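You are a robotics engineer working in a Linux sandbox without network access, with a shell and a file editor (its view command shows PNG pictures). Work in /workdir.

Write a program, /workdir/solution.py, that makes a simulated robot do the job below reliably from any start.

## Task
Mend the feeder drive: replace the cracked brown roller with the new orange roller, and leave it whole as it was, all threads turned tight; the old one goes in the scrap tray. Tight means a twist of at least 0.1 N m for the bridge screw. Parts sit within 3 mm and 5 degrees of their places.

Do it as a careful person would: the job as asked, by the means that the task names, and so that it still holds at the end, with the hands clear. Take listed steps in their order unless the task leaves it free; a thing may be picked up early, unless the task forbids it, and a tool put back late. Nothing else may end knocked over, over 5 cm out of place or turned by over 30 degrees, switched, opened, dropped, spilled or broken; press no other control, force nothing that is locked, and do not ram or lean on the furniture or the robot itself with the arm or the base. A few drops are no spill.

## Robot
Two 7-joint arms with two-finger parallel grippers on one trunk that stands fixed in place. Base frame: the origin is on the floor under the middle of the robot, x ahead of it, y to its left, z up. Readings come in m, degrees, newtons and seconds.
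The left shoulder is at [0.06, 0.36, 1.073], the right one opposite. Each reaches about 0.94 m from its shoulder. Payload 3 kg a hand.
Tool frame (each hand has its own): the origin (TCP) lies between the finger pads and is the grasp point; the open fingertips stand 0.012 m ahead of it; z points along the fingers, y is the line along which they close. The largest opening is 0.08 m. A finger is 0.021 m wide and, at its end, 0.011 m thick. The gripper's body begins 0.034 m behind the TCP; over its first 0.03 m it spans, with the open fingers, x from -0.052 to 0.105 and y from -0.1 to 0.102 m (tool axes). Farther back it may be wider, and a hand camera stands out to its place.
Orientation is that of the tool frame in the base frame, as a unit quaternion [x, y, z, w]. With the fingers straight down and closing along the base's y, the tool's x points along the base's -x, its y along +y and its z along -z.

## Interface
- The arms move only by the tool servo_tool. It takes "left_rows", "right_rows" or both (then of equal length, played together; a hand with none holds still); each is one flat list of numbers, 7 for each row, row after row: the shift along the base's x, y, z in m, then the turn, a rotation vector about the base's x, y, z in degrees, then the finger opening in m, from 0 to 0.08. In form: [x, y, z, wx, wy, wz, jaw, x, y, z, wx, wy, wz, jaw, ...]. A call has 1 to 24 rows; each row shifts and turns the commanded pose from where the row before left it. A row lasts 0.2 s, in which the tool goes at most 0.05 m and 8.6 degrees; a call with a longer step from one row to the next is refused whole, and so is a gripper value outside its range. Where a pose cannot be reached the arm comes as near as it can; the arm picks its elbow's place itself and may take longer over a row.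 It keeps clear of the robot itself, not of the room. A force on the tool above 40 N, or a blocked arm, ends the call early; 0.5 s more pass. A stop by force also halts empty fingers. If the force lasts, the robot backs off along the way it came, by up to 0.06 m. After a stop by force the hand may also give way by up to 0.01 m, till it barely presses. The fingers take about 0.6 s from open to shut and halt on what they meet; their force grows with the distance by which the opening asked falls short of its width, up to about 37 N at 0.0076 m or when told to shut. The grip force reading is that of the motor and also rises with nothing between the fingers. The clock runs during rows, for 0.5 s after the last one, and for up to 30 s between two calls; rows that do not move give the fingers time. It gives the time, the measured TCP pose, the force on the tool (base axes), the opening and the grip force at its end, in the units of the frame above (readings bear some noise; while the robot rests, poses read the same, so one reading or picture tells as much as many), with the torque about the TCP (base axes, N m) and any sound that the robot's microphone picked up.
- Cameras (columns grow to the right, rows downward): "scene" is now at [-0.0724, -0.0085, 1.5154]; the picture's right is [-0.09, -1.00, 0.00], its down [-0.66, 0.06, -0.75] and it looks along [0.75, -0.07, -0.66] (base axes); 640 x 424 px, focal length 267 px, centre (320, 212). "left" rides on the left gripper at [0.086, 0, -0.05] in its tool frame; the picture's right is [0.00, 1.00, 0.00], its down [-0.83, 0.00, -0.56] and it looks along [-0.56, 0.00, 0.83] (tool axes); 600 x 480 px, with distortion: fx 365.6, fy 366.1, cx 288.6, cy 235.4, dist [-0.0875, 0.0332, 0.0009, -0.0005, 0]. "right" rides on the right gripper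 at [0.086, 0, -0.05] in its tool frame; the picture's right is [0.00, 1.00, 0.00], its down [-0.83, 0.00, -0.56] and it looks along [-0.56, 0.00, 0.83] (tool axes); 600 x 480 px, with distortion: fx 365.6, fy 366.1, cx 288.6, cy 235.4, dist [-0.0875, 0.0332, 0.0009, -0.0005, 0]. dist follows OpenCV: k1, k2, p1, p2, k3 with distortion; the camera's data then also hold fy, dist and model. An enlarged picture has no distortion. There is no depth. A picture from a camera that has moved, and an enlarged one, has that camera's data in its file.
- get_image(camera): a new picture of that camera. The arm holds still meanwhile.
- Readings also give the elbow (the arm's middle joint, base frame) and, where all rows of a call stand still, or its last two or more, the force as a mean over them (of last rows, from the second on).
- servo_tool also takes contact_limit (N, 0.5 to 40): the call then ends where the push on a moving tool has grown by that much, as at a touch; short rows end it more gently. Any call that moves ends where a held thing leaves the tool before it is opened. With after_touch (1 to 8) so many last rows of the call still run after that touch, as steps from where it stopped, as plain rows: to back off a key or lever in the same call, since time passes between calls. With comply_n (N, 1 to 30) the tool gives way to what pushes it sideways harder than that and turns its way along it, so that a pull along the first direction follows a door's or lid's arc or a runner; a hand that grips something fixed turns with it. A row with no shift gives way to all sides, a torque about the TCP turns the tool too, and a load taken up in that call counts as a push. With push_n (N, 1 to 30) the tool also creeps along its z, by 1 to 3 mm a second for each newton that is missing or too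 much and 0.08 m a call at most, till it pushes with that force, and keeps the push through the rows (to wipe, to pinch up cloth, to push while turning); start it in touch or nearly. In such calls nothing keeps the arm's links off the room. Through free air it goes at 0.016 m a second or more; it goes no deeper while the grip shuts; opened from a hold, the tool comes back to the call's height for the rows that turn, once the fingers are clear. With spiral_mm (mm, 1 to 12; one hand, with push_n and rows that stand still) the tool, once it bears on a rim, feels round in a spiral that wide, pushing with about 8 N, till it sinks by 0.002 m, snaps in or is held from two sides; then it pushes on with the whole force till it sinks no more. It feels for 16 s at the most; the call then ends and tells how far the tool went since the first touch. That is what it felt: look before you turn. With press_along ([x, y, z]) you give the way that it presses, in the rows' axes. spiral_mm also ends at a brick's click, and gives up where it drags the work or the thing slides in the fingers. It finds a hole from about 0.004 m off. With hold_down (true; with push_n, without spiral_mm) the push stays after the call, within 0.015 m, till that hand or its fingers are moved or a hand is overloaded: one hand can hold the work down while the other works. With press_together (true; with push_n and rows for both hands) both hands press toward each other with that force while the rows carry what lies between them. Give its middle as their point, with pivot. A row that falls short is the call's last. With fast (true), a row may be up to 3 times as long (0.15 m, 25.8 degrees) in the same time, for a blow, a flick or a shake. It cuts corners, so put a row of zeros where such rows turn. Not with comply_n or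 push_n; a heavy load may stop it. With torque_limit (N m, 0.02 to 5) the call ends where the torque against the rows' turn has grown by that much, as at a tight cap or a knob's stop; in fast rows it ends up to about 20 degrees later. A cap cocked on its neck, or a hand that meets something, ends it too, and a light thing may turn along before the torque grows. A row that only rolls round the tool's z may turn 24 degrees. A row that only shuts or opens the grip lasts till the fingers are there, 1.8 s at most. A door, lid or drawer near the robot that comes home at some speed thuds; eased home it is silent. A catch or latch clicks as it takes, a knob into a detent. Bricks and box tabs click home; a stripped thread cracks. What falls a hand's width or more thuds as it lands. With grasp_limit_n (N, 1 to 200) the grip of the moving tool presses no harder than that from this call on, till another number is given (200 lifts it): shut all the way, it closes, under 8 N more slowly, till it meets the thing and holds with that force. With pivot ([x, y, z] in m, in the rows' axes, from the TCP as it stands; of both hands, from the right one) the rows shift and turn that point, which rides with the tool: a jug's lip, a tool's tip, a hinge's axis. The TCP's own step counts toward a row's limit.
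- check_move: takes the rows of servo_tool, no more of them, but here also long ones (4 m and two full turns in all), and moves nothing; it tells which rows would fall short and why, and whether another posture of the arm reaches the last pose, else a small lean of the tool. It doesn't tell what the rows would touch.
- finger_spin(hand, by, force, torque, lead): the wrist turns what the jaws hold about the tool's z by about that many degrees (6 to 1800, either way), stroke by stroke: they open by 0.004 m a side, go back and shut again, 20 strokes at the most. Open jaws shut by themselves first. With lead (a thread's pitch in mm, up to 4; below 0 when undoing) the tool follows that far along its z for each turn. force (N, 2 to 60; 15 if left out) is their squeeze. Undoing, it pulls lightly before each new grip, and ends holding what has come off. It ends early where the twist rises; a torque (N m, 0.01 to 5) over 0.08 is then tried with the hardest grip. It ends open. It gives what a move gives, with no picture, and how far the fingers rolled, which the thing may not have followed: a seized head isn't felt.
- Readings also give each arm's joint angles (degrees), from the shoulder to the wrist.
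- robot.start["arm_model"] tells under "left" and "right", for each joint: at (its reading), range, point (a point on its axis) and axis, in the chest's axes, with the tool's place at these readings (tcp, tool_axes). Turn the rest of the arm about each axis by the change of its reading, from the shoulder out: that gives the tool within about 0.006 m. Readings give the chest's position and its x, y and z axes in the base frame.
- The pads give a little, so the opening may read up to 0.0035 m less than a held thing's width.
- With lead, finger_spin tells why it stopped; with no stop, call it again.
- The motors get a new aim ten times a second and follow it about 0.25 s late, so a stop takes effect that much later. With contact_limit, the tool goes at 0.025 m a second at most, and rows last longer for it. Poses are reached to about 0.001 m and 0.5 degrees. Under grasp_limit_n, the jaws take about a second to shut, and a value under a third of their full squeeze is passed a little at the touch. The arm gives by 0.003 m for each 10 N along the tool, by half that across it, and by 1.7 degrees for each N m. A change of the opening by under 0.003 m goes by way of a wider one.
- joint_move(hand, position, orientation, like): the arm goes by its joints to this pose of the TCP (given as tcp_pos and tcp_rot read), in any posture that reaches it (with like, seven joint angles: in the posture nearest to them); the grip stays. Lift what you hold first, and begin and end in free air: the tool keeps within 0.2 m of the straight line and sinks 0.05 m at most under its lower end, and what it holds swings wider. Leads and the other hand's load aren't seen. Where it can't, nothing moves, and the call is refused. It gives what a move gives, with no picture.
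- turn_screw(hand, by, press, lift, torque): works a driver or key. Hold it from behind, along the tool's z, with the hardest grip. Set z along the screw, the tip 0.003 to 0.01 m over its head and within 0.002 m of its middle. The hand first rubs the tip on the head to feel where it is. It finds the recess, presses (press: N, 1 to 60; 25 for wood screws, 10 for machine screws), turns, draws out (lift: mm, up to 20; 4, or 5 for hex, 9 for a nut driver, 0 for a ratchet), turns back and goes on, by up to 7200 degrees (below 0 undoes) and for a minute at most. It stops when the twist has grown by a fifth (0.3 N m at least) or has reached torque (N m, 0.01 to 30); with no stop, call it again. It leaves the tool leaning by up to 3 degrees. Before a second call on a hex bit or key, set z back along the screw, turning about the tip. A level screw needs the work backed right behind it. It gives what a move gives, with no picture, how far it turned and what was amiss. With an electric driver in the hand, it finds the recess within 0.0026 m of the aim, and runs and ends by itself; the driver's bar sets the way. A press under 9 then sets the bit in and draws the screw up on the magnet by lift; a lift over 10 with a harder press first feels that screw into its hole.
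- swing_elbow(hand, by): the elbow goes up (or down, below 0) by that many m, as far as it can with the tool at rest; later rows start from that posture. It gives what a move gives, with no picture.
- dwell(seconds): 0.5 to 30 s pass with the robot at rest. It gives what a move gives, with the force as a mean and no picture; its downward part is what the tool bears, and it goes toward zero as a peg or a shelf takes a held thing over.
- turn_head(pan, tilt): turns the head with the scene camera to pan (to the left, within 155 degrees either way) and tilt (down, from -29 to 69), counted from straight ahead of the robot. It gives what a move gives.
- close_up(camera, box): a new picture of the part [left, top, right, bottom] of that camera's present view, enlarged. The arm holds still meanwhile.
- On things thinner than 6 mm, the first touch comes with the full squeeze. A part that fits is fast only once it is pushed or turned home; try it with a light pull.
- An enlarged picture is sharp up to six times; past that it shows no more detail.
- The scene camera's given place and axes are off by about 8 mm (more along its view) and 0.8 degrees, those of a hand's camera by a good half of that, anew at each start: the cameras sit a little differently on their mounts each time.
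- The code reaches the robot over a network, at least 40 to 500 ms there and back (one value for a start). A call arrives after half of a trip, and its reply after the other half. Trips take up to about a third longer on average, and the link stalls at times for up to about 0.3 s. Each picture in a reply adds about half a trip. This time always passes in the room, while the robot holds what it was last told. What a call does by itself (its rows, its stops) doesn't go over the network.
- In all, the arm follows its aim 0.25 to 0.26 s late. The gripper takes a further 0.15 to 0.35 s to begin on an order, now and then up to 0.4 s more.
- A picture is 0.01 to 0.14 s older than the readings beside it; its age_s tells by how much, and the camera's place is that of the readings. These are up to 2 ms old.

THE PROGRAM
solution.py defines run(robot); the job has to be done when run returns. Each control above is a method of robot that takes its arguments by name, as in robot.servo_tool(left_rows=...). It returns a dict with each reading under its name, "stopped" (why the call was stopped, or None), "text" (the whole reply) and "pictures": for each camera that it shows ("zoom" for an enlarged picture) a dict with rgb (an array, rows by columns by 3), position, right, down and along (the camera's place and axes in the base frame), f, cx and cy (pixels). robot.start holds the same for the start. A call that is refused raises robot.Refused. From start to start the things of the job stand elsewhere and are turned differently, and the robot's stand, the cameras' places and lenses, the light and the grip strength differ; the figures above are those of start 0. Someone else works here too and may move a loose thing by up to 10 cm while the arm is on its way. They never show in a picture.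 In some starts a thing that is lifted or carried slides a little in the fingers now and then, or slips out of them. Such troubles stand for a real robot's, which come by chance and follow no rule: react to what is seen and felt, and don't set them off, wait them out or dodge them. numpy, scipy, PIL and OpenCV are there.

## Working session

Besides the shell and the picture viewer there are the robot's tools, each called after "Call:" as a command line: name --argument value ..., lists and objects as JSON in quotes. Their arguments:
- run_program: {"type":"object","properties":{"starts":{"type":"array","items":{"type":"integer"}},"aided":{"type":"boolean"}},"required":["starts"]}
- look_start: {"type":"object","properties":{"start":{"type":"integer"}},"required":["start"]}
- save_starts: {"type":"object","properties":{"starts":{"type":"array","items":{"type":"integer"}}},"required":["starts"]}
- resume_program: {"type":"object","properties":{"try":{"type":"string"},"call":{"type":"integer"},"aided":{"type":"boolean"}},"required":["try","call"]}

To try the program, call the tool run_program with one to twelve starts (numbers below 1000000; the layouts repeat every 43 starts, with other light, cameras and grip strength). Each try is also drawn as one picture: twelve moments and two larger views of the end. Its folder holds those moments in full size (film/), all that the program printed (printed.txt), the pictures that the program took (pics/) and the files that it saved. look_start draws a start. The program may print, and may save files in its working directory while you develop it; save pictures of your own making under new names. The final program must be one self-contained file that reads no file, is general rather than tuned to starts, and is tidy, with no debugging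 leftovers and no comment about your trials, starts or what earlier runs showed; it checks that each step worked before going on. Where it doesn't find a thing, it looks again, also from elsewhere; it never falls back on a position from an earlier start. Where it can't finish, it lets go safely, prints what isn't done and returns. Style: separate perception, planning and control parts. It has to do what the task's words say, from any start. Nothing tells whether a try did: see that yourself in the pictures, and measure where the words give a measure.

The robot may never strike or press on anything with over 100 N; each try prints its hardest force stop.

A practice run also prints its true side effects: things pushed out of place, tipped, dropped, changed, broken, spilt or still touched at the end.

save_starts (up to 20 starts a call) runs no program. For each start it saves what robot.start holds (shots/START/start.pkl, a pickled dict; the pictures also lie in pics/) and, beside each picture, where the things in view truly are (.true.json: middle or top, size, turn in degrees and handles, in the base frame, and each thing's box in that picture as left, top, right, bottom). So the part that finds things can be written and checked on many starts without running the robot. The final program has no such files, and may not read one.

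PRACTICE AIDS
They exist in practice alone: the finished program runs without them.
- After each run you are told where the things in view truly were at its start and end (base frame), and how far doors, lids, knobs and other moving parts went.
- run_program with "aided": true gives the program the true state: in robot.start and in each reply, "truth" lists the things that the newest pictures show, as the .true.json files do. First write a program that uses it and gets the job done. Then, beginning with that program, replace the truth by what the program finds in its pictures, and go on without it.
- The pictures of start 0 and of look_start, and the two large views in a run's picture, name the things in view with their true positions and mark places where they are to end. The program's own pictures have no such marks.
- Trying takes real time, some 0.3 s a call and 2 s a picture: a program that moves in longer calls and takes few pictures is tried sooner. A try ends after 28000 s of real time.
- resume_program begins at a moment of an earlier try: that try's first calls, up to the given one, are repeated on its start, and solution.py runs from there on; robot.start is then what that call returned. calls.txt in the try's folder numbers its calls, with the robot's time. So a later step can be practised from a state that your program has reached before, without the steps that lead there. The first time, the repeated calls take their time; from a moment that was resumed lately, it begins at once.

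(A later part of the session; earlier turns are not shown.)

```bash
cd /workdir; cat dev/debug.py; cat dev/ed.py; cat dev/L.sh dev/T.sh dev/G.sh dev/S.py dev/lib.py; ls
```

```text
# ---- development only
import pickle, sys, traceback
np.set_printoptions(precision=4, suppress=True, linewidth=170)
_LOG = open('log.txt', 'w')
_print = print
def log(*a):
    _LOG.write(' '.join(str(x) for x in a) + '\n'); _LOG.flush()
def print(*a):
    log('!!!', *a); _print(*a)
def _who():
    return '.'.join([f.name for f in traceback.extract_stack()[:-2] if (f.name in vars(Job) and f.name not in ('run','attempt')) or f.name in ('travel','feel','grip','roll','move')][-3:])
_state = {'n': 0, 'truth': {}, 'job': None}
def _truth(r):
    for t in r.get('truth') or []:
        if 'centre' in t: _state['truth'].setdefault(t['name'], []); 
    return '; '.join('%s %s %s/%s' % (t['name'].split()[-1][:6] + t['name'][0], np.round(np.array(t['centre']) * 1e3).astype(int).tolist(), t.get('yaw'), t.get('tilt')) for t in r.get('truth') or [] if 'centre' in t and not any(k in t['name'] for k in ('leaflet', 'sprocket', 'radio')))
class _Spy:
    def __init__(s, robot): s._r = robot; s.start = robot.start; s.Refused = robot.Refused
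    def __getattr__(s, name):
        def call(**k):
            r = getattr(s._r, name)(**k); _state['n'] += 1
            side = 'left' if 'left_rows' in k or k.get('camera') == 'left' else 'right'
            extra = [l for l in r['text'].split('\n') if not l.startswith(('left_', 'right_', 'chest', 'head', 't:', 'left joints', 'right joints', 'truth', 'stops so far', 'picture'))]
            if name == 'servo_tool':
                M = pose(r[side + '_tcp_pos'], Rotation.from_quat(r[side + '_tcp_rot']).as_matrix())
                log(_state['n'], side[0], _who(), 't%.0f' % r['t'], np.round(M[:3, 3] * 1e3, 1), 'y%.0f/%.1f' % (hand_yaw(side, M), lean_of(M)), 'F', r[side + '_wrist_force'], 'Mz', r[side + '_moment'][2], 'g', r[side + '_finger_gap'], 'j%.0f,%.0f,%.0f' % tuple(r[side + '_joint angles'][:3]), ' | '.join(extra).replace("; the commanded pose now lies on the row's line, as far along as the tool got", '').replace('the force on the tool changed by as much as was asked', 'touch'))
                if 'push_n' in k or 'torque_limit' in k: log('      T:', _truth(r))
            else:
                log(_state['n'], name, k.get('camera'), _who()); log('      T:', _truth(r))
                j = _state['job']
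                if j and k.get('camera') in ('left', 'right'):
                    h = getattr(j, side); _state.setdefault('meta', {})[_state['n']] = dict(aim=h.aim.copy(), mount=h.mount.copy(), gap=h.gap, measured=h.measured, who=_who(), held=h.held, load=h.load and h.load.name, places={t.name + ('2' if t is SCREWS[1] else ''): f for t, f in j.places.items()}, stack=[p.name for p in j.stack], truth=r.get('truth'))
                    pickle.dump(_state['meta'], open('meta.pkl', 'wb'))
            return r
        return call
_fit, _search = fit, search
def fit(view, guess, edges, freedom):
    T, q = _fit(view, guess, edges, freedom)
    if not _quiet and sys._getframe(1).f_code.co_name not in ('fit_pads', '<listcomp>') and sys._getframe(2).f_code.co_name != 'fit_pads': log('      fit', sys._getframe(2 if sys._getframe(1).f_code.co_name == 'best_fit' else 1).f_code.co_name, np.round(T[:3, 3] * 1e3, 1), 'y%.1f/%.1f q%.2f' % (yaw_of(T), tilt_of(T), q), 'd', np.round((inv(guess) @ T)[:3, 3] * 1e3, 1))
    return T, q
_register = Hand.register
def register(self, picture):
    _register(self, picture); log('      mount', self.side, np.round(self.mount[:3, 3] * 1e3, 1), np.round(Rotation.from_matrix(self.mount[:3, :3]).as_euler('xyz', degrees=True), 2))
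Hand.register = register
_locate = locate
def locate(view, part, *a):
    global _quiet
    _quiet = True; T = _locate(view, part, *a); _quiet = False
    log('      locate', part.name, None if T is None else (np.round(apply(T, (0, 0, part.height / 2)) * 1e3, 1), 'y%.0f/%.0f q%.2f' % (yaw_of(T), tilt_of(T), _fit(view, T, part_edges(view, T, part.pieces), (.002, .002, 1e-5, 1e-5, 1e-5, 1e-5))[1]))); return T
_quiet = False
def search(view, clues, *a, **k):
    T, q = _search(view, clues, *a, **k); log('      search', clues[0][0], np.round(T[:3, 3] * 1e3), 'y%.0f q%.2f' % (yaw_of(T), q)); return T, q
_THINGS = {t.name: t for t in globals().values() if isinstance(t, Thing)}
class _P(pickle.Pickler):
    def persistent_id(s, o): return o.name if isinstance(o, Thing) else '#robot' if isinstance(o, _Spy) else None
class _U(pickle.Unpickler):
    def persistent_load(s, k): return _state['robot'] if k == '#robot' else _THINGS[k]
    def find_class(s, m, n): return globals()[n] if n in ('Job', 'Hand', 'Layout', 'View') else super().find_class(m, n)
_attempt = Job.attempt
def attempt(self, name, step):
    log('=====', _state['n'], name); return _attempt(self, name, step)
Job.attempt = attempt
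def run(robot):
    _state['robot'] = robot = _Spy(robot); _state['job'] = job = Job(robot); job.run()
_free = Layout.free_spot
def free_spot(self, *a, **k):
    np.save('clutter.npy', self.clutter); return _free(self, *a, **k)
Layout.free_spot = free_spot
import time as _time
_T0 = _time.time(); _CAP = 1400
_picture = Hand.picture
def _capped(f):
    def g(self, *a, **k):
        if _time.time() - _state.setdefault('t0', _time.time()) > _CAP: print('TIME CAP'); raise _Cap()
        return f(self, *a, **k)
    return g
class _Cap(BaseException): pass
Hand.picture = _capped(Hand.picture); Hand.look_closely = _capped(Hand.look_closely)
def run(robot):
    _state['t0'] = _time.time(); _state['robot'] = robot = _Spy(robot); _state['job'] = job = Job(robot)
    try: job.run()
    except _Cap: pass
    _print('real %.0f s, calls %d' % (_time.time() - _state['t0'], _state['n']))
G,T,V,P,C,J=['/workdir/src/'+f for f in ('1_geometry.py','2_things.py','3_perception.py','4_planning.py','5_control.py','6_job.py')]
def sub(f,a,b,n=1):
    s=open(f).read(); assert s.count(a)>=1,(f,a); open(f,'w').write(s.replace(a,b) if n==0 else s.replace(a,b,n))
def between(f,a,b,new):
    s=open(f).read(); i=s.index(a); j=s.index(b,i) if b else len(s); open(f,'w').write(s[:i]+new+s[j:])
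#!/bin/bash
# L.sh run [from] [to] : log lines between two call numbers
f=$(ls -d /workdir/runs/$1 2>/dev/null || ls -d /workdir/runs/$1* | tail -1)/log.txt
awk -v a=${2:-0} -v b=${3:-99999} -v T=${T:-0} '/^[0-9]+ /{n=$1} n>=a && n<=b && (T || !/^ +T:/)' $f | cut -c1-${W:-210}
#!/bin/bash
# T.sh run from to pattern : log with the truth of things that match
T=1 W=3000 /workdir/dev/L.sh $1 $2 $3 | python3 -c "
import sys,re
last=None
for l in sys.stdin:
    l=l.rstrip()
    if l.strip().startswith('T:'):
        l='; '.join(x.strip() for x in l.split('T:')[1].split(';') if re.search('$4',x))
        if l and l!=last: print('      T',l)
        last=l
    else: print(l.replace('; the commanded pose is now the measured one','').replace('approached as far as the arm can: ','')[:${W:-230}])"
#!/bin/bash
# G.sh run : the tightening, in short
T=1 W=3000 /workdir/dev/L.sh $1 | python3 -c "
import sys,re
last=None; out=''
for l in sys.stdin:
    l=l.rstrip()
    if l.strip().startswith('T:'):
        s=re.findall(r'screwb \[(\S+), (\S+), (\S+)\] (\S+)/',l)
        if s and last and 'tighten' in last: out+=' ['+' '.join('%s:%s'%(x[2][1:],x[3][:-2]) for x in s)+']'
    else:
        m=re.match(r'(\d+) r (\S+) t\d+ \[ *(\S+) +(\S+) +(\S+) *\] y(\S+)/\S+ F \[(.*)\] Mz (\S+) g (\S+)(.*)',l)
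        if m:
            if m.group(2).endswith('tighten'): out+=' y%s z%s M%s%s'%(m.group(6),m.group(5)[1:],m.group(8),'!' if m.group(10).strip() else '')
            elif 'measure_tip.feel' in m.group(2): out+='\n'+m.group(1)+' L'+m.group(5)+':'
            last=m.group(2) if m.group(2).endswith('tighten') else None
        elif l.startswith('!!!'): out+='\n'+l
print(out)"
# summary of a run
import sys,glob,re
for d in sorted(glob.glob('/workdir/runs/%s*'%sys.argv[1]),key=lambda d:int(d.split('start')[1])):
    L=open(d+'/log.txt').read().split('\n'); n=0; out=[]
    for l in L:
        m=re.match(r'(\d+) ',l)
        if m: n=int(m.group(1))
        if l.startswith('!!!') and 'mended' not in l: out.append('%d:%s'%(n,l[4:].replace('Trying to ','')))
        if '40 N' in l: out.append('%d:40N'%n)
    print(d.split('_')[-1],*out,sep='\n   ' if len(out)>1 else ' ')
import sys,glob; sys.path.insert(0,'/workdir/dev')
import data, pickle
from PIL import Image,ImageDraw
for f in sorted(glob.glob('/workdir/src/[1-6]_*.py')): exec(compile(open(f).read(),f,'exec'))
np.set_printoptions(precision=4,suppress=True,linewidth=170)
def draw(view,frame,edges,k=3,pad=25,size=None,text=''):
    px=view.project(apply(frame,edges[:,:3])); lo=np.maximum(px.min(0)-pad,0).astype(int); hi=np.minimum(px.max(0)+pad,view.size).astype(int)
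    if size: k=min(size[0]/(hi[0]-lo[0]),size[1]/(hi[1]-lo[1]))
    im=Image.fromarray(view.image[lo[1]:hi[1],lo[0]:hi[0]].astype(np.uint8)); im=im.resize((int(im.width*k),int(im.height*k)),Image.BICUBIC); d=ImageDraw.Draw(im)
    for u,v in (px-lo)*k: d.ellipse([u-1,v-1,u+1,v+1],fill=(0,255,255))
    d.text((3,3),text,fill=(255,255,0)); return im
def sheet(ims,cols,out='/workdir/m.png'):
    w=max(i.width for i in ims); h=max(i.height for i in ims); W=Image.new('RGB',(cols*w,h*((len(ims)+cols-1)//cols)))
    for k,im in enumerate(ims): W.paste(im,(k%cols*w,k//cols*h))
    W.save(out)

MOUNT=pose([.086,0,-.05],Rotation.from_matrix(np.array([[0,1,0],[-.8272,0,-.5619],[-.5619,0,.8272]]).T).as_matrix())
def handview(p,gap=.08):
    v=View(p)
    if '_right' in p['file'] or '_left' in p['file']: v.mask_fingers(v.frame@inv(MOUNT),gap)
    return v
def runviews(run):
    """[(meta, View)] for the hand pictures of a run"""
    import json
    meta=pickle.load(open(f'/workdir/runs/{run}/meta.pkl','rb'))
    files=[f for f in sorted(glob.glob(f'/workdir/runs/{run}/pics/*.png')) if '/000_' not in f and ('_right' in f or '_left' in f or ('_zoom' in f and data.pic(f)['position'][2]<1.35))]
    out=[]
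    for (n,m),f in zip(sorted(meta.items()),files):
        aim=pose((m['aim'][:3,3]),m['measured'][:3,:3]); v=View(data.pic(f),aim@m['mount']); v.file=f
        if '_zoom' not in f: v.mask_fingers(aim,m['gap'])
        m['n']=n; m['aim']=aim; out.append((m,v))
    return out
THINGS={t.name:t for t in list(globals().values()) if isinstance(t,Thing)}; THINGS['screw']=SCREWS[0]; THINGS['screw2']=SCREWS[1]
def layout_of(run,which=-1):
    meta=pickle.load(open(f'/workdir/runs/{run}/meta.pkl','rb')); ms=[meta[k] for k in sorted(meta)]
    zs=[f for f in sorted(glob.glob(f'/workdir/runs/{run}/pics/*zoom.png'))]
    L=Layout(); L.places.update({THINGS[k]:v for k,v in ms[which]['places'].items()})
    import os
    if os.path.exists(f'/workdir/runs/{run}/clutter.npy'): L.clutter=np.load(f'/workdir/runs/{run}/clutter.npy')
    else:
        v=View(data.pic(zs[1])); P={THINGS[k]:v_ for k,v_ in ms[3]['places'].items()}; P[DRIVE]=ms[2]['places']['feeder drive']
        v.frame[:3,3]-=(spot(v,DRIVE)-P[DRIVE])[:3,3]*(1,1,0); L.clutter=clutter(v,P)
    return L
def topmap(L,text='',k=2):
    H=L.clutter; im=np.full(H.shape+(3,),200,np.uint8); im[H==NO_BENCH]=60; im[H==LOW]=(120,120,220); im[H==TALL]=(40,40,160)
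    im[(overreach('right',CELLS)>0)&(H==0)]=150; im[(abs(overreach('left',CELLS)-.05)<.003)]=(0,160,0)
    for t,f in L.places.items(): im[cells_of(apply(f,t.top))]=(220,60,30)
    im=Image.fromarray(im[::-1,::-1]).resize((H.shape[1]*k,H.shape[0]*k),0); ImageDraw.Draw(im).text((3,3),text,fill=(255,255,0)); return im
__pycache__
dev
m.png
m1.png
m2.png
mont.py
o.txt
pics
reach.py
runs
shots
solution.py
src
start0
truth20.txt
```

```bash
cd /workdir; ls -d runs/06[7-9]* runs/07*; python3 dev/S.py 068; python3 dev/S.py 069;  python3 dev/S.py 070; python3 dev/S.py 071
```

```text
runs/067_start20
runs/067_start21
runs/067_start22
runs/067_start23
runs/067_start24
runs/067_start25
runs/068_start10
runs/068_start21
runs/068_start8
runs/069_start10
runs/069_start21
runs/070_start10
runs/070_start23
runs/071_start10
runs/071_start26
runs/071_start27
runs/071_start28
start8
   153:dropped bridge 153
   153:take off the bridge: the bridge slipped (emulated)
start10
   139:dropped bridge 139
   139:take off the bridge: the bridge slipped (emulated)
   150:take off the bridge: something is in the way of the bridge
   162:take off the bridge: something is in the way of the bridge
   170:take off the bridge: something is in the way of the bridge
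   177:take off the bridge: something is in the way of the bridge
   184:take off the bridge: something is in the way of the bridge
   191:take off the bridge: something is in the way of the bridge
   196:Not done: take off the bridge
start21
   138:dropped bridge 138
   138:take off the bridge: the bridge slipped (emulated)
start10
   139:dropped bridge 139
   139:take off the bridge: the bridge slipped (emulated)
start21
start10
   156:tumbled 156 ([0.676, -0.511, 0.752], 90)
   171:tumbled 171 ([0.705, -0.585, 0.752], 90)
   189:tumbled 189 ([0.706, -0.355, 0.75], 0)
   207:tumbled 207 ([0.705, -0.516, 0.75], 180)
   273:take off the bridge: something is in the way of the bridge
   280:take off the bridge: something is in the way of the bridge
   385:take off the bridge: the bridge won't stand up
   391:TIME CAP
start23
   142:tumbled 142 ([0.758, -0.559, 0.75], 0)
   155:tumble: the right hand can't get where it should
   170:tumble: the right hand can't get where it should
   186:tumble: the right hand can't get where it should
   222:tumble: the fingers missed the bridge
   233:tumble: the fingers missed the bridge
   315:tumble: the left hand can't get where it should
   321:tumble: the left hand can't get where it should
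   327:Not done: tumble; take off the bridge
start10
   156:tumbled 156 ([0.637, -0.401, 0.75], 180)
   169:40N
   169:take off the bridge: the right hand was stopped on its way
   186:40N
start26
   7:look over the bench: the right hand can't get where it should
   15:look over the bench: the right hand can't get where it should
   23:look over the bench: the right hand can't get where it should
   31:look over the bench: the right hand can't get where it should
   39:look over the bench: the right hand can't get where it should
   47:look over the bench: the right hand can't get where it should
   55:look over the bench: the right hand can't get where it should
   60:Not done: look over the bench; bring the drive within reach; take out the first screw; take out the second screw; take off the bridge; take off the spacer; take off the cracked roller; put the cracked roller in the scrap tray; put on the new roller; put on the spacer; put on the bridge; put in the first screw; put in the second screw; tighten the screws; put the screwdriver back; put the drive back in its place
start27
   279:put on the new roller: the new roller doesn't go on its pin
   372:40N
start28
   313:40N
   661:put the screwdriver back: can't find the fallen screwdriver
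   825:put the screwdriver back: can't find the fallen screwdriver
   827:Not done: put the screwdriver back; put the drive back in its place
```

```bash
cd /workdir; dev/T.sh 071_start28 385 505 'screwd|driver' | cut -c1-200
```

```text
385 r tighten_screws.tighten t711 [618.2 -58.  999.6] y130/4.4 F [-0.7, -0.5, 9.2] Mz -0.01 g 0.02 j10,19,20
      T screwdc [616, -49, 898] -30.0/85
386 r tighten_screws.tighten t714 [618.6 -58.4 995.9] y41/4.4 F [0.5, -0.3, 0.5] Mz 0.02 g 0.019 j22,17,7 stopped in row 13 (right hand): the torque grew by the amount asked
      T screwdc [629, -54, 895] -108.0/85
387 r tighten_screws.tighten t716 [619.  -56.8 996.5] y35/4.7 F [-0.2, 0.4, 8.5] Mz 0.16 g 0.019 j23,17,7
      T screwdc [630, -55, 895] -115.0/85
388 r tighten_screws.tighten t717 [619.  -56.5 996.4] y30/4.6 F [-1.2, -0.4, 9.9] Mz 0.28 g 0.019 j24,18,6
      T screwdc [630, -56, 895] -118.0/85
389 r tighten_screws.tighten t718 [619.5 -56.6 996.4] y32/4.7 F [0.5, 0.7, 10.9] Mz -0.02 g 0.019 j23,18,6
      T screwdc [630, -55, 895] -117.0/85
390 r tighten_screws.tighten.feel t719 [ 619.3  -57.5 1004. ] y32/4.0 F [0.2, 0.5, -0.4] Mz 0.01 g 0.019 j23,17,6
391 r tighten.measure_tip.travel t724 [ 733.4 -171.4  951.2] y32/0.4 F [-0.6, 0.4, -1.0] Mz 0.0 g 0.019 j13,34,3
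392 close_up right tighten_screws.tighten.measure_tip
      T screwdc [736, -170, 850] -141.0/87
393 r tighten.measure_tip.feel t727 [ 734.7 -169.5  942.3] y32/0.4 F [0.5, 0.0, -0.4] Mz -0.01 g 0.019 j13,34,3 stopped in row 8 (right hand): touch
394 r tighten.measure_tip.move t728 [ 734.4 -169.7  962. ] y32/0.5 F [-0.1, 0.0, -1.5] Mz 0.04 g 0.019 j13,33,4
395 r tighten.sight_drive.travel t733 [ 684.2   64.1 1019.4] y-8/4.5 F [0.3, 0.6, -0.8] Mz 0.04 g 0.019 j36,41,-1
396 get_image right tighten_screws.tighten.sight_drive
      T screwdc [694, 59, 918] -159.0/86
      fit fit_drive [650.7   3.9 740.7] y-117.6/0.0 q0.82 d [-0.  -1.2 -0.4]
397 r tighten_screws.tighten.move t738 [ 682.7   65.8 1008.7] y129/4.6 F [0.0, 0.6, -0.9] Mz 0.02 g 0.019 j18,44,24
398 r tighten_screws.tighten.move t739 [ 683.2   65.2 1001.1] y129/4.6 F [0.1, 0.4, -0.7] Mz 0.0 g 0.019 j18,44,24
399 r tighten_screws.tighten.move t739 [ 682.3   66.  1004.7] y130/4.7 F [-0.4, -0.1, 0.0] Mz 0.01 g 0.019 j18,44,24
400 r tighten_screws.tighten t741 [681.6  67.3 999.1] y130/4.8 F [-0.6, -0.7, 8.4] Mz -0.01 g 0.019 j18,44,24
      T screwdc [678, 78, 898] -21.0/86
401 r tighten_screws.tighten t745 [682.6  67.6 998.8] y20/4.9 F [0.3, -0.5, 10.3] Mz -0.02 g 0.019 j33,40,4
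      T screwdc [693, 68, 898] -134.0/86
402 r tighten_screws.tighten t746 [682.8  67.1 998.8] y14/5.1 F [0.4, -1.8, 9.0] Mz -0.03 g 0.019 j33,40,3
      T screwdc [693, 67, 898] -141.0/86
403 r tighten_screws.tighten t747 [682.8  67.6 998.8] y8/4.9 F [1.6, -0.7, 10.2] Mz -0.04 g 0.019 j34,41,2
      T screwdc [692, 66, 898] -146.0/86
404 r tighten_screws.tighten t749 [682.6  67.5 998.7] y2/4.9 F [1.2, 0.3, 7.4] Mz -0.02 g 0.019 j35,41,0
      T screwdc [692, 65, 898] -152.0/86
405 r tighten_screws.tighten t750 [682.4  67.3 998.7] y-4/5.1 F [0.7, -0.3, 9.8] Mz 0.03 g 0.019 j36,41,-1
      T screwdc [691, 64, 898] -158.0/86
406 r tighten_screws.tighten t752 [682.3  67.4 998.7] y-10/5.1 F [1.0, 0.2, 9.5] Mz 0.0 g 0.019 j37,42,-2
      T screwdc [691, 63, 898] -163.0/86
407 r tighten_screws.tighten t753 [682.   67.8 999.2] y-16/4.9 F [0.5, 0.2, 9.7] Mz -0.03 g 0.019 j37,42,-3
      T screwdc [690, 62, 898] -170.0/86
408 r tighten_screws.tighten t754 [682.   68.3 999.2] y-22/4.8 F [0.7, -1.0, 9.3] Mz -0.05 g 0.019 j38,42,-4
      T screwdc [690, 61, 898] -175.0/86
409 r tighten_screws.tighten t756 [681.8  68.  999.2] y-28/4.8 F [1.1, -0.3, 9.0] Mz 0.01 g 0.019 j38,43,-4
      T screwdc [689, 61, 898] 179.0/86
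410 r tighten_screws.tighten t757 [681.9  68.1 999.2] y-34/4.8 F [-0.2, -1.0, 9.4] Mz -0.02 g 0.019 j39,43,-6
      T screwdc [688, 60, 898] 173.0/86
411 r tighten_screws.tighten t758 [681.7  67.9 999.2] y-40/4.7 F [0.8, -0.1, 10.3] Mz -0.02 g 0.019 j40,44,-6
      T screwdc [687, 59, 898] 166.0/86
412 r tighten_screws.tighten t760 [681.9  68.2 999.3] y-37/4.8 F [0.7, -0.9, 9.5] Mz 0.01 g 0.019 j39,44,-6
      T screwdc [687, 60, 898] 170.0/86
413 r tighten_screws.tighten.feel t761 [ 682.7   67.7 1005.4] y-37/4.5 F [0.2, -0.3, -0.3] Mz -0.01 g 0.019 j39,44,-6
414 r tighten.measure_tip.travel t767 [ 750.  -140.   951.5] y-37/0.3 F [-0.5, -0.5, -2.1] Mz -0.03 g 0.019 j23,39,-7
415 close_up right tighten_screws.tighten.measure_tip
      T screwdc [750, -142, 849] 154.0/86
416 r tighten.measure_tip.feel t769 [ 748.7 -140.9  940.9] y-37/0.5 F [0.0, 0.0, -1.0] Mz -0.02 g 0.019 j23,39,-7 stopped in row 7 (right hand): touch
417 r tighten.measure_tip.move t770 [ 750.3 -140.6  961.8] y-37/0.6 F [-0.7, 0.4, -0.7] Mz 0.03 g 0.019 j23,38,-7
418 r tighten.sight_drive.travel t775 [ 683.8   66.1 1018.3] y-8/4.7 F [0.2, -0.1, 0.5] Mz 0.02 g 0.019 j35,40,-0
419 get_image right tighten_screws.tighten.sight_drive
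      T screwdc [692, 62, 917] -162.0/86
      fit fit_drive [650.9   3.8 740.5] y-117.8/0.0 q0.77 d [-0.   0.3 -0.2]
420 r tighten_screws.tighten.move t780 [ 684.3   68.  1006.2] y130/5.4 F [-0.2, -0.1, -2.0] Mz 0.0 g 0.019 j17,45,25
421 r tighten_screws.tighten.move t781 [ 684.7   64.6 1000.7] y130/5.4 F [-0.1, 0.5, -1.1] Mz 0.01 g 0.019 j17,45,25
422 r tighten_screws.tighten.move t781 [ 683.6   66.3 1001.8] y130/5.4 F [0.4, -0.9, -0.8] Mz 0.0 g 0.019 j17,45,25
423 r tighten_screws.tighten t783 [683.2  67.6 998.2] y130/5.4 F [-0.9, -0.2, 9.3] Mz 0.0 g 0.019 j17,45,25
      T screwdc [679, 78, 898] -21.0/86
424 r tighten_screws.tighten t787 [683.4  69.4 998.4] y20/6.0 F [0.6, 1.0, 9.2] Mz 0.03 g 0.019 j33,40,4
      T screwdc [693, 69, 898] -134.0/86
425 r tighten_screws.tighten t788 [683.5  68.3 998.5] y14/6.0 F [0.8, 1.1, 9.2] Mz 0.04 g 0.019 j33,40,3
      T screwdc [693, 67, 898] -141.0/86
426 r tighten_screws.tighten t789 [683.5  68.7 998.5] y8/6.0 F [0.3, -0.5, 8.4] Mz -0.01 g 0.019 j34,40,2
      T screwdc [693, 66, 898] -147.0/86
427 r tighten_screws.tighten t791 [683.6  68.  998.5] y2/6.0 F [-0.4, -0.8, 10.4] Mz 0.0 g 0.019 j35,40,0
      T screwdc [693, 65, 898] -154.0/86
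428 r tighten_screws.tighten t792 [683.6  68.2 998.5] y-5/6.0 F [1.0, -0.3, 8.2] Mz 0.0 g 0.019 j36,41,-1
      T screwdc [693, 64, 898] -159.0/86
429 r tighten_screws.tighten t794 [683.8  68.2 998.5] y-10/5.9 F [1.4, -0.8, 10.2] Mz -0.07 g 0.019 j37,41,-2
      T screwdc [692, 63, 898] -165.0/86
430 r tighten_screws.tighten t795 [683.9  68.1 998.5] y-16/5.7 F [0.0, -1.3, 9.4] Mz 0.02 g 0.019 j38,42,-3
      T screwdc [692, 62, 898] -171.0/86
431 r tighten_screws.tighten t796 [683.5  68.3 998.5] y-22/5.4 F [0.4, -0.7, 8.6] Mz -0.01 g 0.019 j38,42,-4
      T screwdc [691, 62, 898] -176.0/86
432 r tighten_screws.tighten t798 [683.6  68.3 998.5] y-28/5.8 F [-0.5, 0.7, 9.1] Mz -0.04 g 0.019 j39,43,-5
      T screwdc [690, 61, 898] 178.0/86
433 r tighten_screws.tighten t799 [683.4  68.6 998.5] y-34/5.8 F [1.1, -0.2, 10.7] Mz -0.02 g 0.019 j40,43,-6
      T screwdc [689, 60, 898] 173.0/86
434 r tighten_screws.tighten t800 [683.3  68.3 998.5] y-40/5.7 F [0.6, -1.9, 8.6] Mz 0.02 g 0.019 j40,44,-7
      T screwdc [688, 60, 898] 167.0/86
435 r tighten_screws.tighten t802 [683.2  68.4 998.5] y-37/5.7 F [0.0, 0.1, 8.8] Mz -0.02 g 0.019 j40,44,-6
      T screwdc [688, 60, 898] 170.0/86
436 r tighten_screws.tighten.feel t803 [ 683.6   68.6 1005.5] y-37/5.2 F [0.4, -0.6, 0.0] Mz 0.02 g 0.019 j40,43,-6
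437 r tighten.measure_tip.travel t808 [ 748.8 -140.   949.9] y-37/0.4 F [-0.3, 0.1, -0.5] Mz -0.01 g 0.019 j23,38,-7
438 close_up right tighten_screws.tighten.measure_tip
      T screwdc [747, -141, 849] 154.0/86
439 r tighten.measure_tip.feel t811 [ 748.8 -139.   941.8] y-37/0.4 F [-0.8, 0.4, 0.5] Mz -0.03 g 0.019 j23,39,-7 stopped in row 6 (right hand): touch
440 r tighten.measure_tip.move t812 [ 749.8 -139.7  961.2] y-37/0.4 F [-0.4, 0.3, -0.3] Mz 0.04 g 0.019 j23,38,-7
441 r tighten.sight_drive.travel t817 [ 684.1   64.7 1018. ] y-8/5.8 F [-0.6, 0.5, -0.6] Mz -0.01 g 0.019 j36,39,-0
442 get_image right tighten_screws.tighten.sight_drive
      T screwdc [693, 59, 917] -161.0/86
      fit fit_drive [651.    4.4 741. ] y-117.6/0.1 q0.76 d [-0.6 -0.2  0.5]
443 r tighten_screws.tighten.move t821 [ 684.    67.1 1009.1] y130/6.5 F [-0.3, -0.5, -1.2] Mz 0.03 g 0.019 j17,46,26
444 r tighten_screws.tighten.move t822 [ 683.2   66.7 1002. ] y130/6.5 F [-0.1, 0.6, -0.7] Mz -0.03 g 0.019 j17,46,25
445 r tighten_screws.tighten.move t823 [ 683.4   66.6 1002.2] y130/6.1 F [0.9, 0.1, -0.5] Mz 0.0 g 0.019 j17,45,25
446 r tighten_screws.tighten t825 [682.4  68.7 995.3] y130/6.3 F [-0.9, -0.5, 9.2] Mz -0.03 g 0.019 j17,46,25
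      T screwdc [680, 77, 896] -25.0/86
447 r tighten_screws.tighten t828 [683.7  68.7 994.4] y65/6.5 F [-1.2, -0.1, 0.8] Mz 0.0 g 0.019 j24,39,14 stopped in row 10 (right hand): the torque grew by the amount asked
      T screwdc [691, 75, 895] -85.0/85
448 r tighten_screws.tighten t829 [685.4  69.8 994.4] y60/6.8 F [-0.2, 0.3, 9.3] Mz 0.19 g 0.019 j25,39,12
      T screwdc [693, 75, 895] -93.0/85
449 r tighten_screws.tighten t830 [685.6  69.3 994.3] y53/7.2 F [-0.5, -0.5, 8.8] Mz 0.29 g 0.019 j26,39,11
      T screwdc [693, 74, 895] -98.0/85
450 r tighten_screws.tighten t832 [685.5  69.4 994.3] y56/7.1 F [-0.5, 2.1, 9.1] Mz -0.04 g 0.019 j26,39,12
      T screwdc [693, 74, 895] -96.0/85
451 r tighten_screws.tighten.feel t833 [ 684.6   70.  1001.6] y56/6.7 F [0.6, 0.3, -1.5] Mz -0.03 g 0.019 j26,39,12
===== 451 put the screwdriver back
452 r return_driver.measure_tip.travel t838 [ 748.5 -140.6  948.8] y-4/0.6 F [-0.5, 0.0, -1.3] Mz -0.03 g 0.019 j19,38,-1
453 close_up right return_driver.measure_tip
      T screwdc [744, -142, 849] -174.0/86
454 r return_driver.measure_tip.feel t840 [ 748.9 -141.   938.9] y-4/0.7 F [-0.3, 0.4, 0.3] Mz -0.02 g 0.019 j19,39,-1 stopped in row 7 (right hand): touch
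455 r return_driver.measure_tip.move t841 [ 749.  -140.3  959.4] y-4/0.7 F [-0.3, -0.2, -1.4] Mz -0.01 g 0.019 j19,38,-1
456 r return_driver.travel t845 [ 774.5 -295.4 1030. ] y15/8.1 F [0.0, -0.2, 0.1] Mz -0.02 g 0.019 j6,28,-1
457 r return_driver.holster_driver.move t846 [ 774.5 -295.4 1030. ] y15/8.1 F [-0.7, 0.2, -0.4] Mz -0.04 g 0.019 j6,28,-1
458 r return_driver.holster_driver.feel t848 [ 775.3 -294.6 1012.3] y15/8.1 F [-0.1, 0.4, 0.8] Mz 0.0 g 0.019 j6,29,-0 stopped in row 7 (right hand): touch
459 r return_driver.holster_driver.feel t850 [ 775.5 -294.4 1028.5] y15/8.1 F [0.4, -0.2, -1.3] Mz -0.01 g 0.019 j6,28,-0
460 r return_driver.holster_driver.move t851 [ 771.3 -297.7 1029.6] y15/8.1 F [-0.2, 0.0, -0.5] Mz 0.0 g 0.019 j5,27,-0
461 r return_driver.holster_driver.feel t853 [ 772.6 -297.6 1012.1] y14/8.4 F [-1.0, 0.7, 1.3] Mz 0.02 g 0.019 j5,28,-0 stopped in row 7 (right hand): touch
462 r return_driver.holster_driver.feel t854 [ 772.  -298.3 1027.5] y15/8.4 F [0.2, 0.4, -0.4] Mz 0.01 g 0.019 j5,27,-0
463 r return_driver.holster_driver.move t855 [ 779.  -296.  1027.7] y15/7.8 F [-0.6, -0.3, 0.2] Mz 0.03 g 0.019 j5,29,-0
464 r return_driver.holster_driver.feel t857 [ 779.4 -295.  1011.7] y15/7.8 F [0.7, 0.7, 0.0] Mz -0.03 g 0.019 j5,30,-0 stopped in row 7 (right hand): touch
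465 r return_driver.holster_driver.feel t859 [ 779.  -295.7 1027.3] y15/7.8 F [0.2, -0.8, -0.5] Mz 0.0 g 0.019 j5,29,-0
466 r return_driver.holster_driver.move t860 [ 773.8 -292.9 1027.3] y15/7.8 F [0.3, -0.2, -0.5] Mz 0.01 g 0.019 j6,28,-0
467 r return_driver.holster_driver.feel t862 [ 774.8 -292.2 1011.5] y15/7.9 F [0.9, 0.9, 1.0] Mz 0.03 g 0.019 j6,29,-0 stopped in row 7 (right hand): touch
468 r return_driver.holster_driver.feel t863 [ 775.6 -293.  1026.7] y15/7.8 F [0.0, 0.3, -1.0] Mz -0.02 g 0.019 j6,28,-0
469 r return_driver.holster_driver.move t864 [ 773.8 -301.1 1027.7] y15/7.8 F [-0.2, 1.1, -0.8] Mz -0.02 g 0.019 j5,28,-0
470 r return_driver.holster_driver.feel t866 [ 773.2 -300.3 1011.3] y15/7.9 F [1.1, -0.1, 0.3] Mz -0.01 g 0.019 j5,28,-0 stopped in row 7 (right hand): touch
471 r return_driver.holster_driver.feel t867 [ 775.2 -299.5 1027.2] y15/7.8 F [0.3, -0.3, -0.8] Mz 0.0 g 0.019 j5,28,-0
472 r return_driver.holster_driver.move t868 [ 775.1 -293.7 1026.4] y15/7.8 F [-0.5, -0.4, -1.1] Mz 0.05 g 0.019 j5,28,-0
473 r return_driver.holster_driver.feel t870 [ 776.5 -293.4 1010.5] y15/7.9 F [0.2, 1.0, 0.7] Mz -0.02 g 0.019 j5,29,-0 stopped in row 7 (right hand): touch
474 r return_driver.holster_driver.feel t872 [ 777.  -293.7 1027.7] y15/7.8 F [0.2, -0.1, -1.0] Mz 0.0 g 0.019 j5,28,-0
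475 r return_driver.holster_driver.move t873 [ 777.8 -299.8 1027.2] y15/7.8 F [-0.1, 0.8, -1.0] Mz 0.01 g 0.019 j5,28,-0
476 r return_driver.holster_driver.feel t874 [ 778.3 -296.9 1011. ] y15/7.8 F [0.1, 0.4, 0.4] Mz 0.03 g 0.019 j5,29,-0 stopped in row 7 (right hand): touch
477 r return_driver.holster_driver.feel t876 [ 778.9 -299.1 1027.3] y15/7.8 F [0.8, 0.3, -1.2] Mz 0.02 g 0.019 j5,29,-0
478 r return_driver.holster_driver.move t877 [ 768.8 -294.3 1027.4] y15/7.8 F [0.0, -0.7, -1.3] Mz 0.03 g 0.019 j5,27,-0
479 r return_driver.holster_driver.feel t879 [ 770.7 -294.4 1010.6] y15/7.8 F [0.8, -0.1, 0.1] Mz -0.03 g 0.019 j5,28,-0 stopped in row 7 (right hand): touch
480 r return_driver.holster_driver.feel t881 [ 768.9 -295.3 1027. ] y15/7.8 F [0.1, -0.2, 0.1] Mz 0.01 g 0.019 j5,27,0
481 r return_driver.holster_driver.move t882 [ 771.8 -300.6 1026.1] y15/7.8 F [-0.5, -0.2, -1.9] Mz 0.0 g 0.019 j5,27,-0
482 r return_driver.holster_driver.feel t884 [ 772.3 -300.2 1010.8] y15/7.8 F [0.1, 0.1, 0.7] Mz 0.02 g 0.019 j5,28,-0 stopped in row 7 (right hand): touch
483 r return_driver.holster_driver.feel t885 [ 772.3 -300.7 1025.9] y15/7.8 F [-1.2, -0.3, -1.1] Mz -0.02 g 0.019 j5,27,-0
484 r return_driver.holster_driver.move t886 [ 780.  -291.4 1026.7] y15/7.8 F [0.2, -0.8, -0.4] Mz -0.01 g 0.019 j5,29,0
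485 r return_driver.holster_driver.feel t888 [ 782.2 -293.  1010.9] y15/7.8 F [-0.5, -0.5, 0.4] Mz 0.01 g 0.019 j5,30,0 stopped in row 7 (right hand): touch
486 r return_driver.holster_driver.feel t889 [ 779.7 -292.2 1025.7] y15/7.8 F [0.2, -0.1, -0.6] Mz -0.01 g 0.019 j5,29,0
487 r return_driver.holster_driver.move t890 [ 785.  -298.9 1024.9] y15/7.8 F [0.5, -0.4, -1.5] Mz -0.02 g 0.019 j5,30,0
488 r return_driver.holster_driver.feel t892 [ 784.1 -298.4 1010.2] y15/7.9 F [-0.6, -0.2, 0.6] Mz 0.04 g 0.019 j5,31,0 stopped in row 6 (right hand): touch
489 r return_driver.holster_driver.feel t894 [ 784.4 -299.4 1024.8] y15/7.9 F [0.5, 0.3, -0.3] Mz 0.01 g 0.019 j5,30,0
490 r return_driver.holster_driver.move t895 [ 773.  -288.8 1024.6] y15/7.8 F [0.1, 0.1, -1.0] Mz 0.01 g 0.019 j6,28,0
491 r return_driver.holster_driver.feel t896 [ 775.  -288.3 1009. ] y15/7.9 F [1.2, 0.4, 0.8] Mz -0.02 g 0.019 j6,29,0 stopped in row 7 (right hand): touch
492 r return_driver.holster_driver.feel t898 [ 774.3 -288.3 1025.8] y15/7.8 F [0.5, -0.3, -1.2] Mz 0.01 g 0.019 j6,28,0
493 r return_driver.holster_driver.move t899 [ 776.8 -303.1 1025.1] y15/7.8 F [-0.5, 0.4, -0.9] Mz 0.03 g 0.019 j4,28,0
494 r return_driver.holster_driver.feel t901 [ 778.2 -303.  1009. ] y15/7.8 F [-0.5, -0.6, -0.4] Mz -0.02 g 0.019 j4,30,0 stopped in row 7 (right hand): touch
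495 r return_driver.holster_driver.feel t902 [ 778.3 -302.5 1026.9] y15/7.9 F [0.2, -0.2, -0.5] Mz 0.0 g 0.019 j4,28,0
496 r return_driver.holster_driver.move t904 [ 767.8 -300.5 1026.7] y15/7.9 F [-0.2, -0.2, -0.8] Mz 0.01 g 0.019 j5,27,0
497 r return_driver.holster_driver.feel t909 [ 768.1 -299.6  938.3] y15/7.6 F [-0.8, -0.4, -0.4] Mz 0.01 g 0.019 j5,32,0
498 r return_driver.holster_driver.grip t910 [ 768.5 -299.4  938.2] y15/7.5 F [-0.3, 0.4, 0.8] Mz -0.05 g 0.0606 j5,32,0
499 r return_driver.holster_driver.move t912 [ 760.9 -299.4  996.8] y15/7.5 F [-0.5, -0.7, 0.3] Mz -0.03 g 0.0606 j5,27,0
500 r return_driver.sight_driver.travel t913 [ 775.1 -295.2  984. ] y15/0.3 F [0.0, -0.6, 0.0] Mz 0.0 g 0.0606 j5,35,0
501 get_image right return_driver.sight_driver
      T screwdc [752, -302, 816] -164.0/80
      search yellow [ 769. -298.  740.] y0 q0.81
502 r find.leads.travel t916 [ 745.  -295.   933.1] y-0/0.1 F [-0.4, -0.5, 0.1] Mz -0.03 g 0.0797 j7,32,-2
503 get_image right grab.find.leads
      search yellow [ 933. -259.  740.] y-76 q0.56
      search yellow [ 933. -275.  740.] y-68 q0.35
504 r find.close_in.travel t922 [ 909.8 -266.7 1026.1] y14/31.8 F [0.1, -0.5, 0.3] Mz 0.02 g 0.05 j4,47,3
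505 get_image right grab.find.close_in
      fit fit_part [ 931.4 -251.1  751. ] y-1.2/0.0 q0.12 d [-1.8  8.4  0.5]
      fit fit_part [ 930.3 -241.1  751. ] y-7.4/0.0 q0.29 d [-1.4  9.9 -0. ]
      search yellow [ 884. -309.  740.] y-180 q0.00
      locate fallen screwdriver None
```

```bash
cd /workdir; dev/T.sh 071_start27 262 300 'roller' | cut -c1-200; dev/T.sh 071_start27 365 376 'bridge' | cut -c1-200;  dev/T.sh 071_start28 305 316 'bridge' | cut -c1-200
```

```text
262 r put_on.feel t453 [ 729.2 -107.4  812. ] y68/0.3 F [-0.8, -0.6, 1.0] Mz 0.01 g 0.0345 j14,49,8 stopped in row 4 (right hand): touch
263 r put_on.feel t454 [ 730.5 -107.6  816. ] y68/0.3 F [0.7, 1.0, -0.3] Mz -0.01 g 0.0345 j14,48,8
264 r put_on.move t455 [ 727.4 -102.   815.8] y69/0.1 F [-0.7, 1.1, -0.4] Mz -0.02 g 0.0345 j15,48,8
265 r put_on.move t456 [ 725.1 -101.   817.6] y69/0.0 F [0.0, 0.9, 0.1] Mz 0.01 g 0.0345 j15,48,8
266 r put_on.feel t457 [ 724.5 -101.   810.9] y69/0.0 F [0.0, 0.6, 0.9] Mz 0.0 g 0.0345 j15,48,8 stopped in row 4 (right hand): touch
267 r put_on.feel t458 [ 726. -101.  816.] y69/0.0 F [-0.4, -0.8, 0.7] Mz -0.03 g 0.0345 j15,48,8
268 r put_on.move t460 [ 732.5 -104.   817. ] y69/0.2 F [-0.2, 0.5, -0.6] Mz 0.01 g 0.0345 j14,49,8
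269 r put_on.move t460 [ 732.5 -103.9  817.1] y68/0.3 F [0.4, 0.9, 0.2] Mz 0.02 g 0.0345 j14,49,8
270 r put_on.feel t462 [ 732.2 -103.6  812.1] y68/0.2 F [-0.1, -0.3, 0.2] Mz 0.01 g 0.0345 j14,49,8 stopped in row 4 (right hand): touch
271 r put_on.feel t463 [ 731.7 -104.5  816. ] y68/0.2 F [-0.3, -0.5, -0.7] Mz 0.01 g 0.0345 j14,49,8
272 r put_on.move t464 [ 726.8 -110.7  816.8] y68/0.2 F [-0.2, 0.1, -1.0] Mz 0.0 g 0.0345 j14,48,8
273 r put_on.move t465 [ 726.9 -108.1  816.2] y69/0.2 F [0.3, 0.2, -0.3] Mz 0.01 g 0.0345 j14,48,8
274 r put_on.feel t466 [ 726.9 -109.1  812.6] y69/0.2 F [-0.4, -1.0, 0.6] Mz 0.01 g 0.0345 j14,48,8 stopped in row 4 (right hand): touch
275 r put_on.feel t467 [ 727.2 -109.8  815.2] y69/0.2 F [0.1, 0.4, 0.0] Mz 0.02 g 0.0345 j14,48,8
276 r put_on.move t468 [733.  -98.4 815.8] y69/0.2 F [-0.2, -0.8, 0.5] Mz 0.01 g 0.0345 j15,49,8
277 r put_on.move t469 [730.1 -99.4 816.7] y68/0.3 F [-0.1, 0.0, -0.5] Mz 0.01 g 0.0345 j15,49,8
278 r put_on.feel t470 [ 730.2 -100.3  812.9] y68/0.3 F [-0.9, 0.6, 0.2] Mz -0.03 g 0.0345 j15,49,8 stopped in row 4 (right hand): touch
279 r put_on.feel t471 [729.2 -99.7 814.6] y68/0.3 F [-0.4, 0.0, -1.0] Mz -0.01 g 0.0345 j15,49,8
!!! Trying to put on the new roller: the new roller doesn't go on its pin
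280 l recover.withdraw.grip t472 [ 448.3  452.  1078.6] y-0/0.3 F [-0.1, -0.5, 0.7] Mz 0.0 g 0.0459 j-8,-26,-5
281 r recover.withdraw t474 [730.4 -99.8 864.2] y68/0.2 F [0.1, -0.2, -0.3] Mz 0.06 g 0.0345 j14,44,9
282 r withdraw.lay_down.travel t480 [ 764.8 -301.3  987.8] y68/0.3 F [-0.1, 0.1, -0.8] Mz 0.01 g 0.0345 j-2,33,8
283 r withdraw.lay_down.travel t486 [ 795.7 -483.3  781.4] y68/0.2 F [1.0, 0.1, -0.3] Mz -0.02 g 0.0345 j-13,58,5
284 r withdraw.lay_down.travel t487 [ 795.7 -483.5  781.3] y68/0.1 F [-0.2, -0.3, 1.0] Mz 0.0 g 0.0345 j-13,58,5
285 r withdraw.lay_down.feel t489 [ 797.2 -483.3  757.5] y68/0.1 F [0.1, -1.2, -0.3] Mz 0.02 g 0.0343 j-13,61,5 stopped in row 8 (right hand): touch
286 r withdraw.lay_down.grip t491 [ 797.2 -483.2  757.4] y68/0.1 F [0.7, 0.0, -0.7] Mz -0.01 g 0.0466 j-13,61,5
287 r withdraw.lay_down.move t492 [ 795.2 -483.8  797. ] y68/0.1 F [0.9, -0.5, 0.1] Mz -0.01 g 0.0466 j-13,56,5
288 r find.close_in.travel t494 [ 794.  -485.6  805.6] y60/0.2 F [0.5, -0.2, -0.6] Mz -0.02 g 0.0566 j-12,55,4
289 get_image right grab.find.close_in
      T rollern [796, -483, 749] 147.0/0; rollerc [808, 199, 753] 156.0/0
      fit fit_part [ 795.6 -484.4  749.7] y-4.9/0.0 q0.82 d [ 0.6  0.6 -0.8]
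      fit fit_part [ 795.6 -484.5  749.7] y-1.6/0.0 q0.81 d [ 0. -0.  0.]
290 r pick_up.grab.travel t496 [ 797.1 -485.4  783.4] y60/0.2 F [0.3, -1.2, 0.0] Mz 0.01 g 0.0566 j-12,58,4
291 r pick_up.grab.feel t498 [ 795.5 -485.9  756.9] y60/0.2 F [-0.7, -0.4, -0.4] Mz 0.02 g 0.0566 j-12,61,4
292 r pick_up.grab.grip t500 [ 795.5 -485.9  756.9] y60/0.2 F [0.4, -0.3, 1.1] Mz 0.0 g 0.0349 j-12,61,4
293 r pick_up.grab.feel t502 [ 795.3 -485.   768.6] y60/0.2 F [-0.2, -0.1, 0.2] Mz -0.02 g 0.0349 j-12,59,4
294 r put_on.sight_drive.travel t507 [ 764.9 -319.8  978.3] y64/0.2 F [0.1, 0.1, -0.9] Mz -0.01 g 0.0349 j-3,33,8
295 r put_on.sight_drive.travel t513 [ 726.8 -106.6  825.7] y68/0.3 F [-0.5, 0.3, -0.4] Mz -0.04 g 0.0349 j13,47,10
296 get_image right put_on.sight_drive
      T rollern [728, -105, 818] 155.0/0; rollerc [808, 199, 753] 156.0/0
      fit fit_drive [725.4 -83.2 739.8] y-86.3/0.0 q0.80 d [-0.3 -1.5 -1.4]
      fit fit_part [ 727.1 -106.5  825. ] y-111.6/179.6 q0.93 d [-0.  -0.   0.5]
      fit fit_part [ 727.1 -106.5  825. ] y-111.6/179.6 q0.88 d [-0.  0.  0.]
297 r put_on.move t514 [ 727.7 -105.7  814.6] y69/0.2 F [-0.2, -0.3, -0.6] Mz 0.03 g 0.0349 j13,48,10
298 r put_on.move t515 [ 725.8 -105.7  815.6] y69/0.5 F [-0.6, 0.4, 0.0] Mz 0.03 g 0.0349 j12,48,10
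299 r put_on.feel t516 [ 726.1 -106.1  812.8] y69/0.5 F [-0.7, -0.2, 1.1] Mz -0.02 g 0.0349 j13,48,10 stopped in row 4 (right hand): touch
300 r put_on.feel t517 [ 726.8 -105.8  814.2] y69/0.4 F [-0.9, 0.7, 0.2] Mz 0.01 g 0.0349 j12,48,10
365 r put_in.put_on.feel t619 [ 737.5 -152.5  808.9] y3/0.6 F [-0.6, 0.3, -0.5] Mz 0.0 g 0.0095 j20,47,-3
366 r put_in.put_on.move t620 [ 738.8 -152.9  808.5] y4/0.1 F [0.0, 1.2, 0.4] Mz -0.03 g 0.0095 j19,48,-3
367 r put_in.put_on.move t621 [ 741.5 -151.7  809.6] y4/0.1 F [-0.6, -0.5, 0.6] Mz -0.01 g 0.0095 j19,48,-3
368 r put_in.put_on.feel t622 [ 740.5 -151.8  808.1] y4/0.1 F [-0.2, -0.2, 0.1] Mz 0.02 g 0.0095 j19,48,-3 stopped in row 2 (right hand): touch
369 r put_in.put_on.feel t623 [ 739.3 -151.4  809.3] y4/0.1 F [-0.1, -0.8, -0.8] Mz 0.02 g 0.0095 j19,48,-3
370 r put_in.put_on.move t624 [ 738.3 -150.9  808. ] y4/0.1 F [0.3, -0.1, 0.3] Mz -0.03 g 0.0095 j19,48,-3
371 r put_in.put_on.move t625 [ 737.3 -151.1  808.9] y3/0.6 F [0.3, 0.1, -0.2] Mz -0.02 g 0.0095 j20,48,-3
372 r put_in.put_on.feel t626 [ 737.5 -151.7  805.1] y3/0.9 F [-1.0, 0.6, 0.3] Mz -0.01 g 0.0094 j20,48,-3 stopped in row 3 (right hand): the force on the tool passed its limit at 40 N (the readings a
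373 r put_in.put_on.feel t627 [ 735.9 -151.2  808.7] y3/0.9 F [-0.1, -0.6, 0.1] Mz 0.01 g 0.0094 j20,48,-3
374 r put_in.put_on.move t628 [ 739.3 -153.7  809.5] y4/0.2 F [0.1, -0.3, -0.5] Mz -0.02 g 0.0094 j19,48,-3
375 r put_in.put_on.move t629 [ 736.3 -153.9  808.5] y4/0.2 F [1.1, -0.1, -0.4] Mz -0.02 g 0.0094 j19,47,-3
376 r put_in.put_on.feel t630 [ 737.6 -153.7  806.8] y4/0.2 F [0.5, -0.3, -0.6] Mz -0.03 g 0.0094 j19,47,-3 stopped in row 3 (right hand): touch
305 r put_in.put_on.feel t569 [682.1  65.8 808.2] y-28/0.2 F [-1.2, -0.1, 0.6] Mz -0.04 g 0.0096 j36,56,-3 stopped in row 2 (right hand): touch
306 r put_in.put_on.feel t570 [683.6  64.4 810.6] y-28/0.3 F [0.4, 0.5, -0.4] Mz 0.01 g 0.0096 j36,56,-3
307 r put_in.put_on.move t571 [680.3  68.6 811.5] y-28/0.2 F [0.2, 0.9, 0.0] Mz 0.01 g 0.0096 j37,56,-3
308 r put_in.put_on.move t572 [682.2  67.1 810.9] y-28/0.2 F [0.0, -0.2, 0.4] Mz 0.0 g 0.0096 j36,56,-3
309 r put_in.put_on.feel t573 [682.4  66.3 809.5] y-28/0.2 F [0.7, 0.7, 0.7] Mz -0.01 g 0.0096 j36,57,-3 stopped in row 4 (right hand): touch
310 r put_in.put_on.feel t574 [682.6  68.  809.3] y-28/0.2 F [0.5, 0.5, -0.2] Mz 0.0 g 0.0096 j36,56,-3
311 r put_in.put_on.move t575 [686.3  63.6 809.8] y-28/0.2 F [0.1, 0.3, -0.3] Mz 0.0 g 0.0096 j36,57,-3
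312 r put_in.put_on.move t576 [684.4  66.5 811.3] y-28/0.2 F [-0.9, 0.0, -0.5] Mz -0.02 g 0.0096 j36,56,-3
313 r put_in.put_on.feel t577 [683.3  65.3 803.8] y-28/0.2 F [0.3, -0.5, 1.0] Mz 0.04 g 0.0096 j36,57,-3 stopped in row 4 (right hand): the force on the tool passed its limit at 40 N (the readings are
314 r put_in.put_on.grip t579 [683.3  65.3 803.8] y-28/0.2 F [0.2, 0.2, -0.3] Mz 0.05 g 0.0188 j36,57,-3
315 r put_in.put_on.move t580 [684.7  64.8 842.5] y-28/0.2 F [0.2, 0.0, -0.1] Mz 0.0 g 0.0188 j36,53,-3
316 r straddle.sight_drive.travel t582 [649.9   5.2 853.6] y-28/0.4 F [-0.2, 0.3, 0.6] Mz 0.01 g 0.0188 j34,41,-3
```

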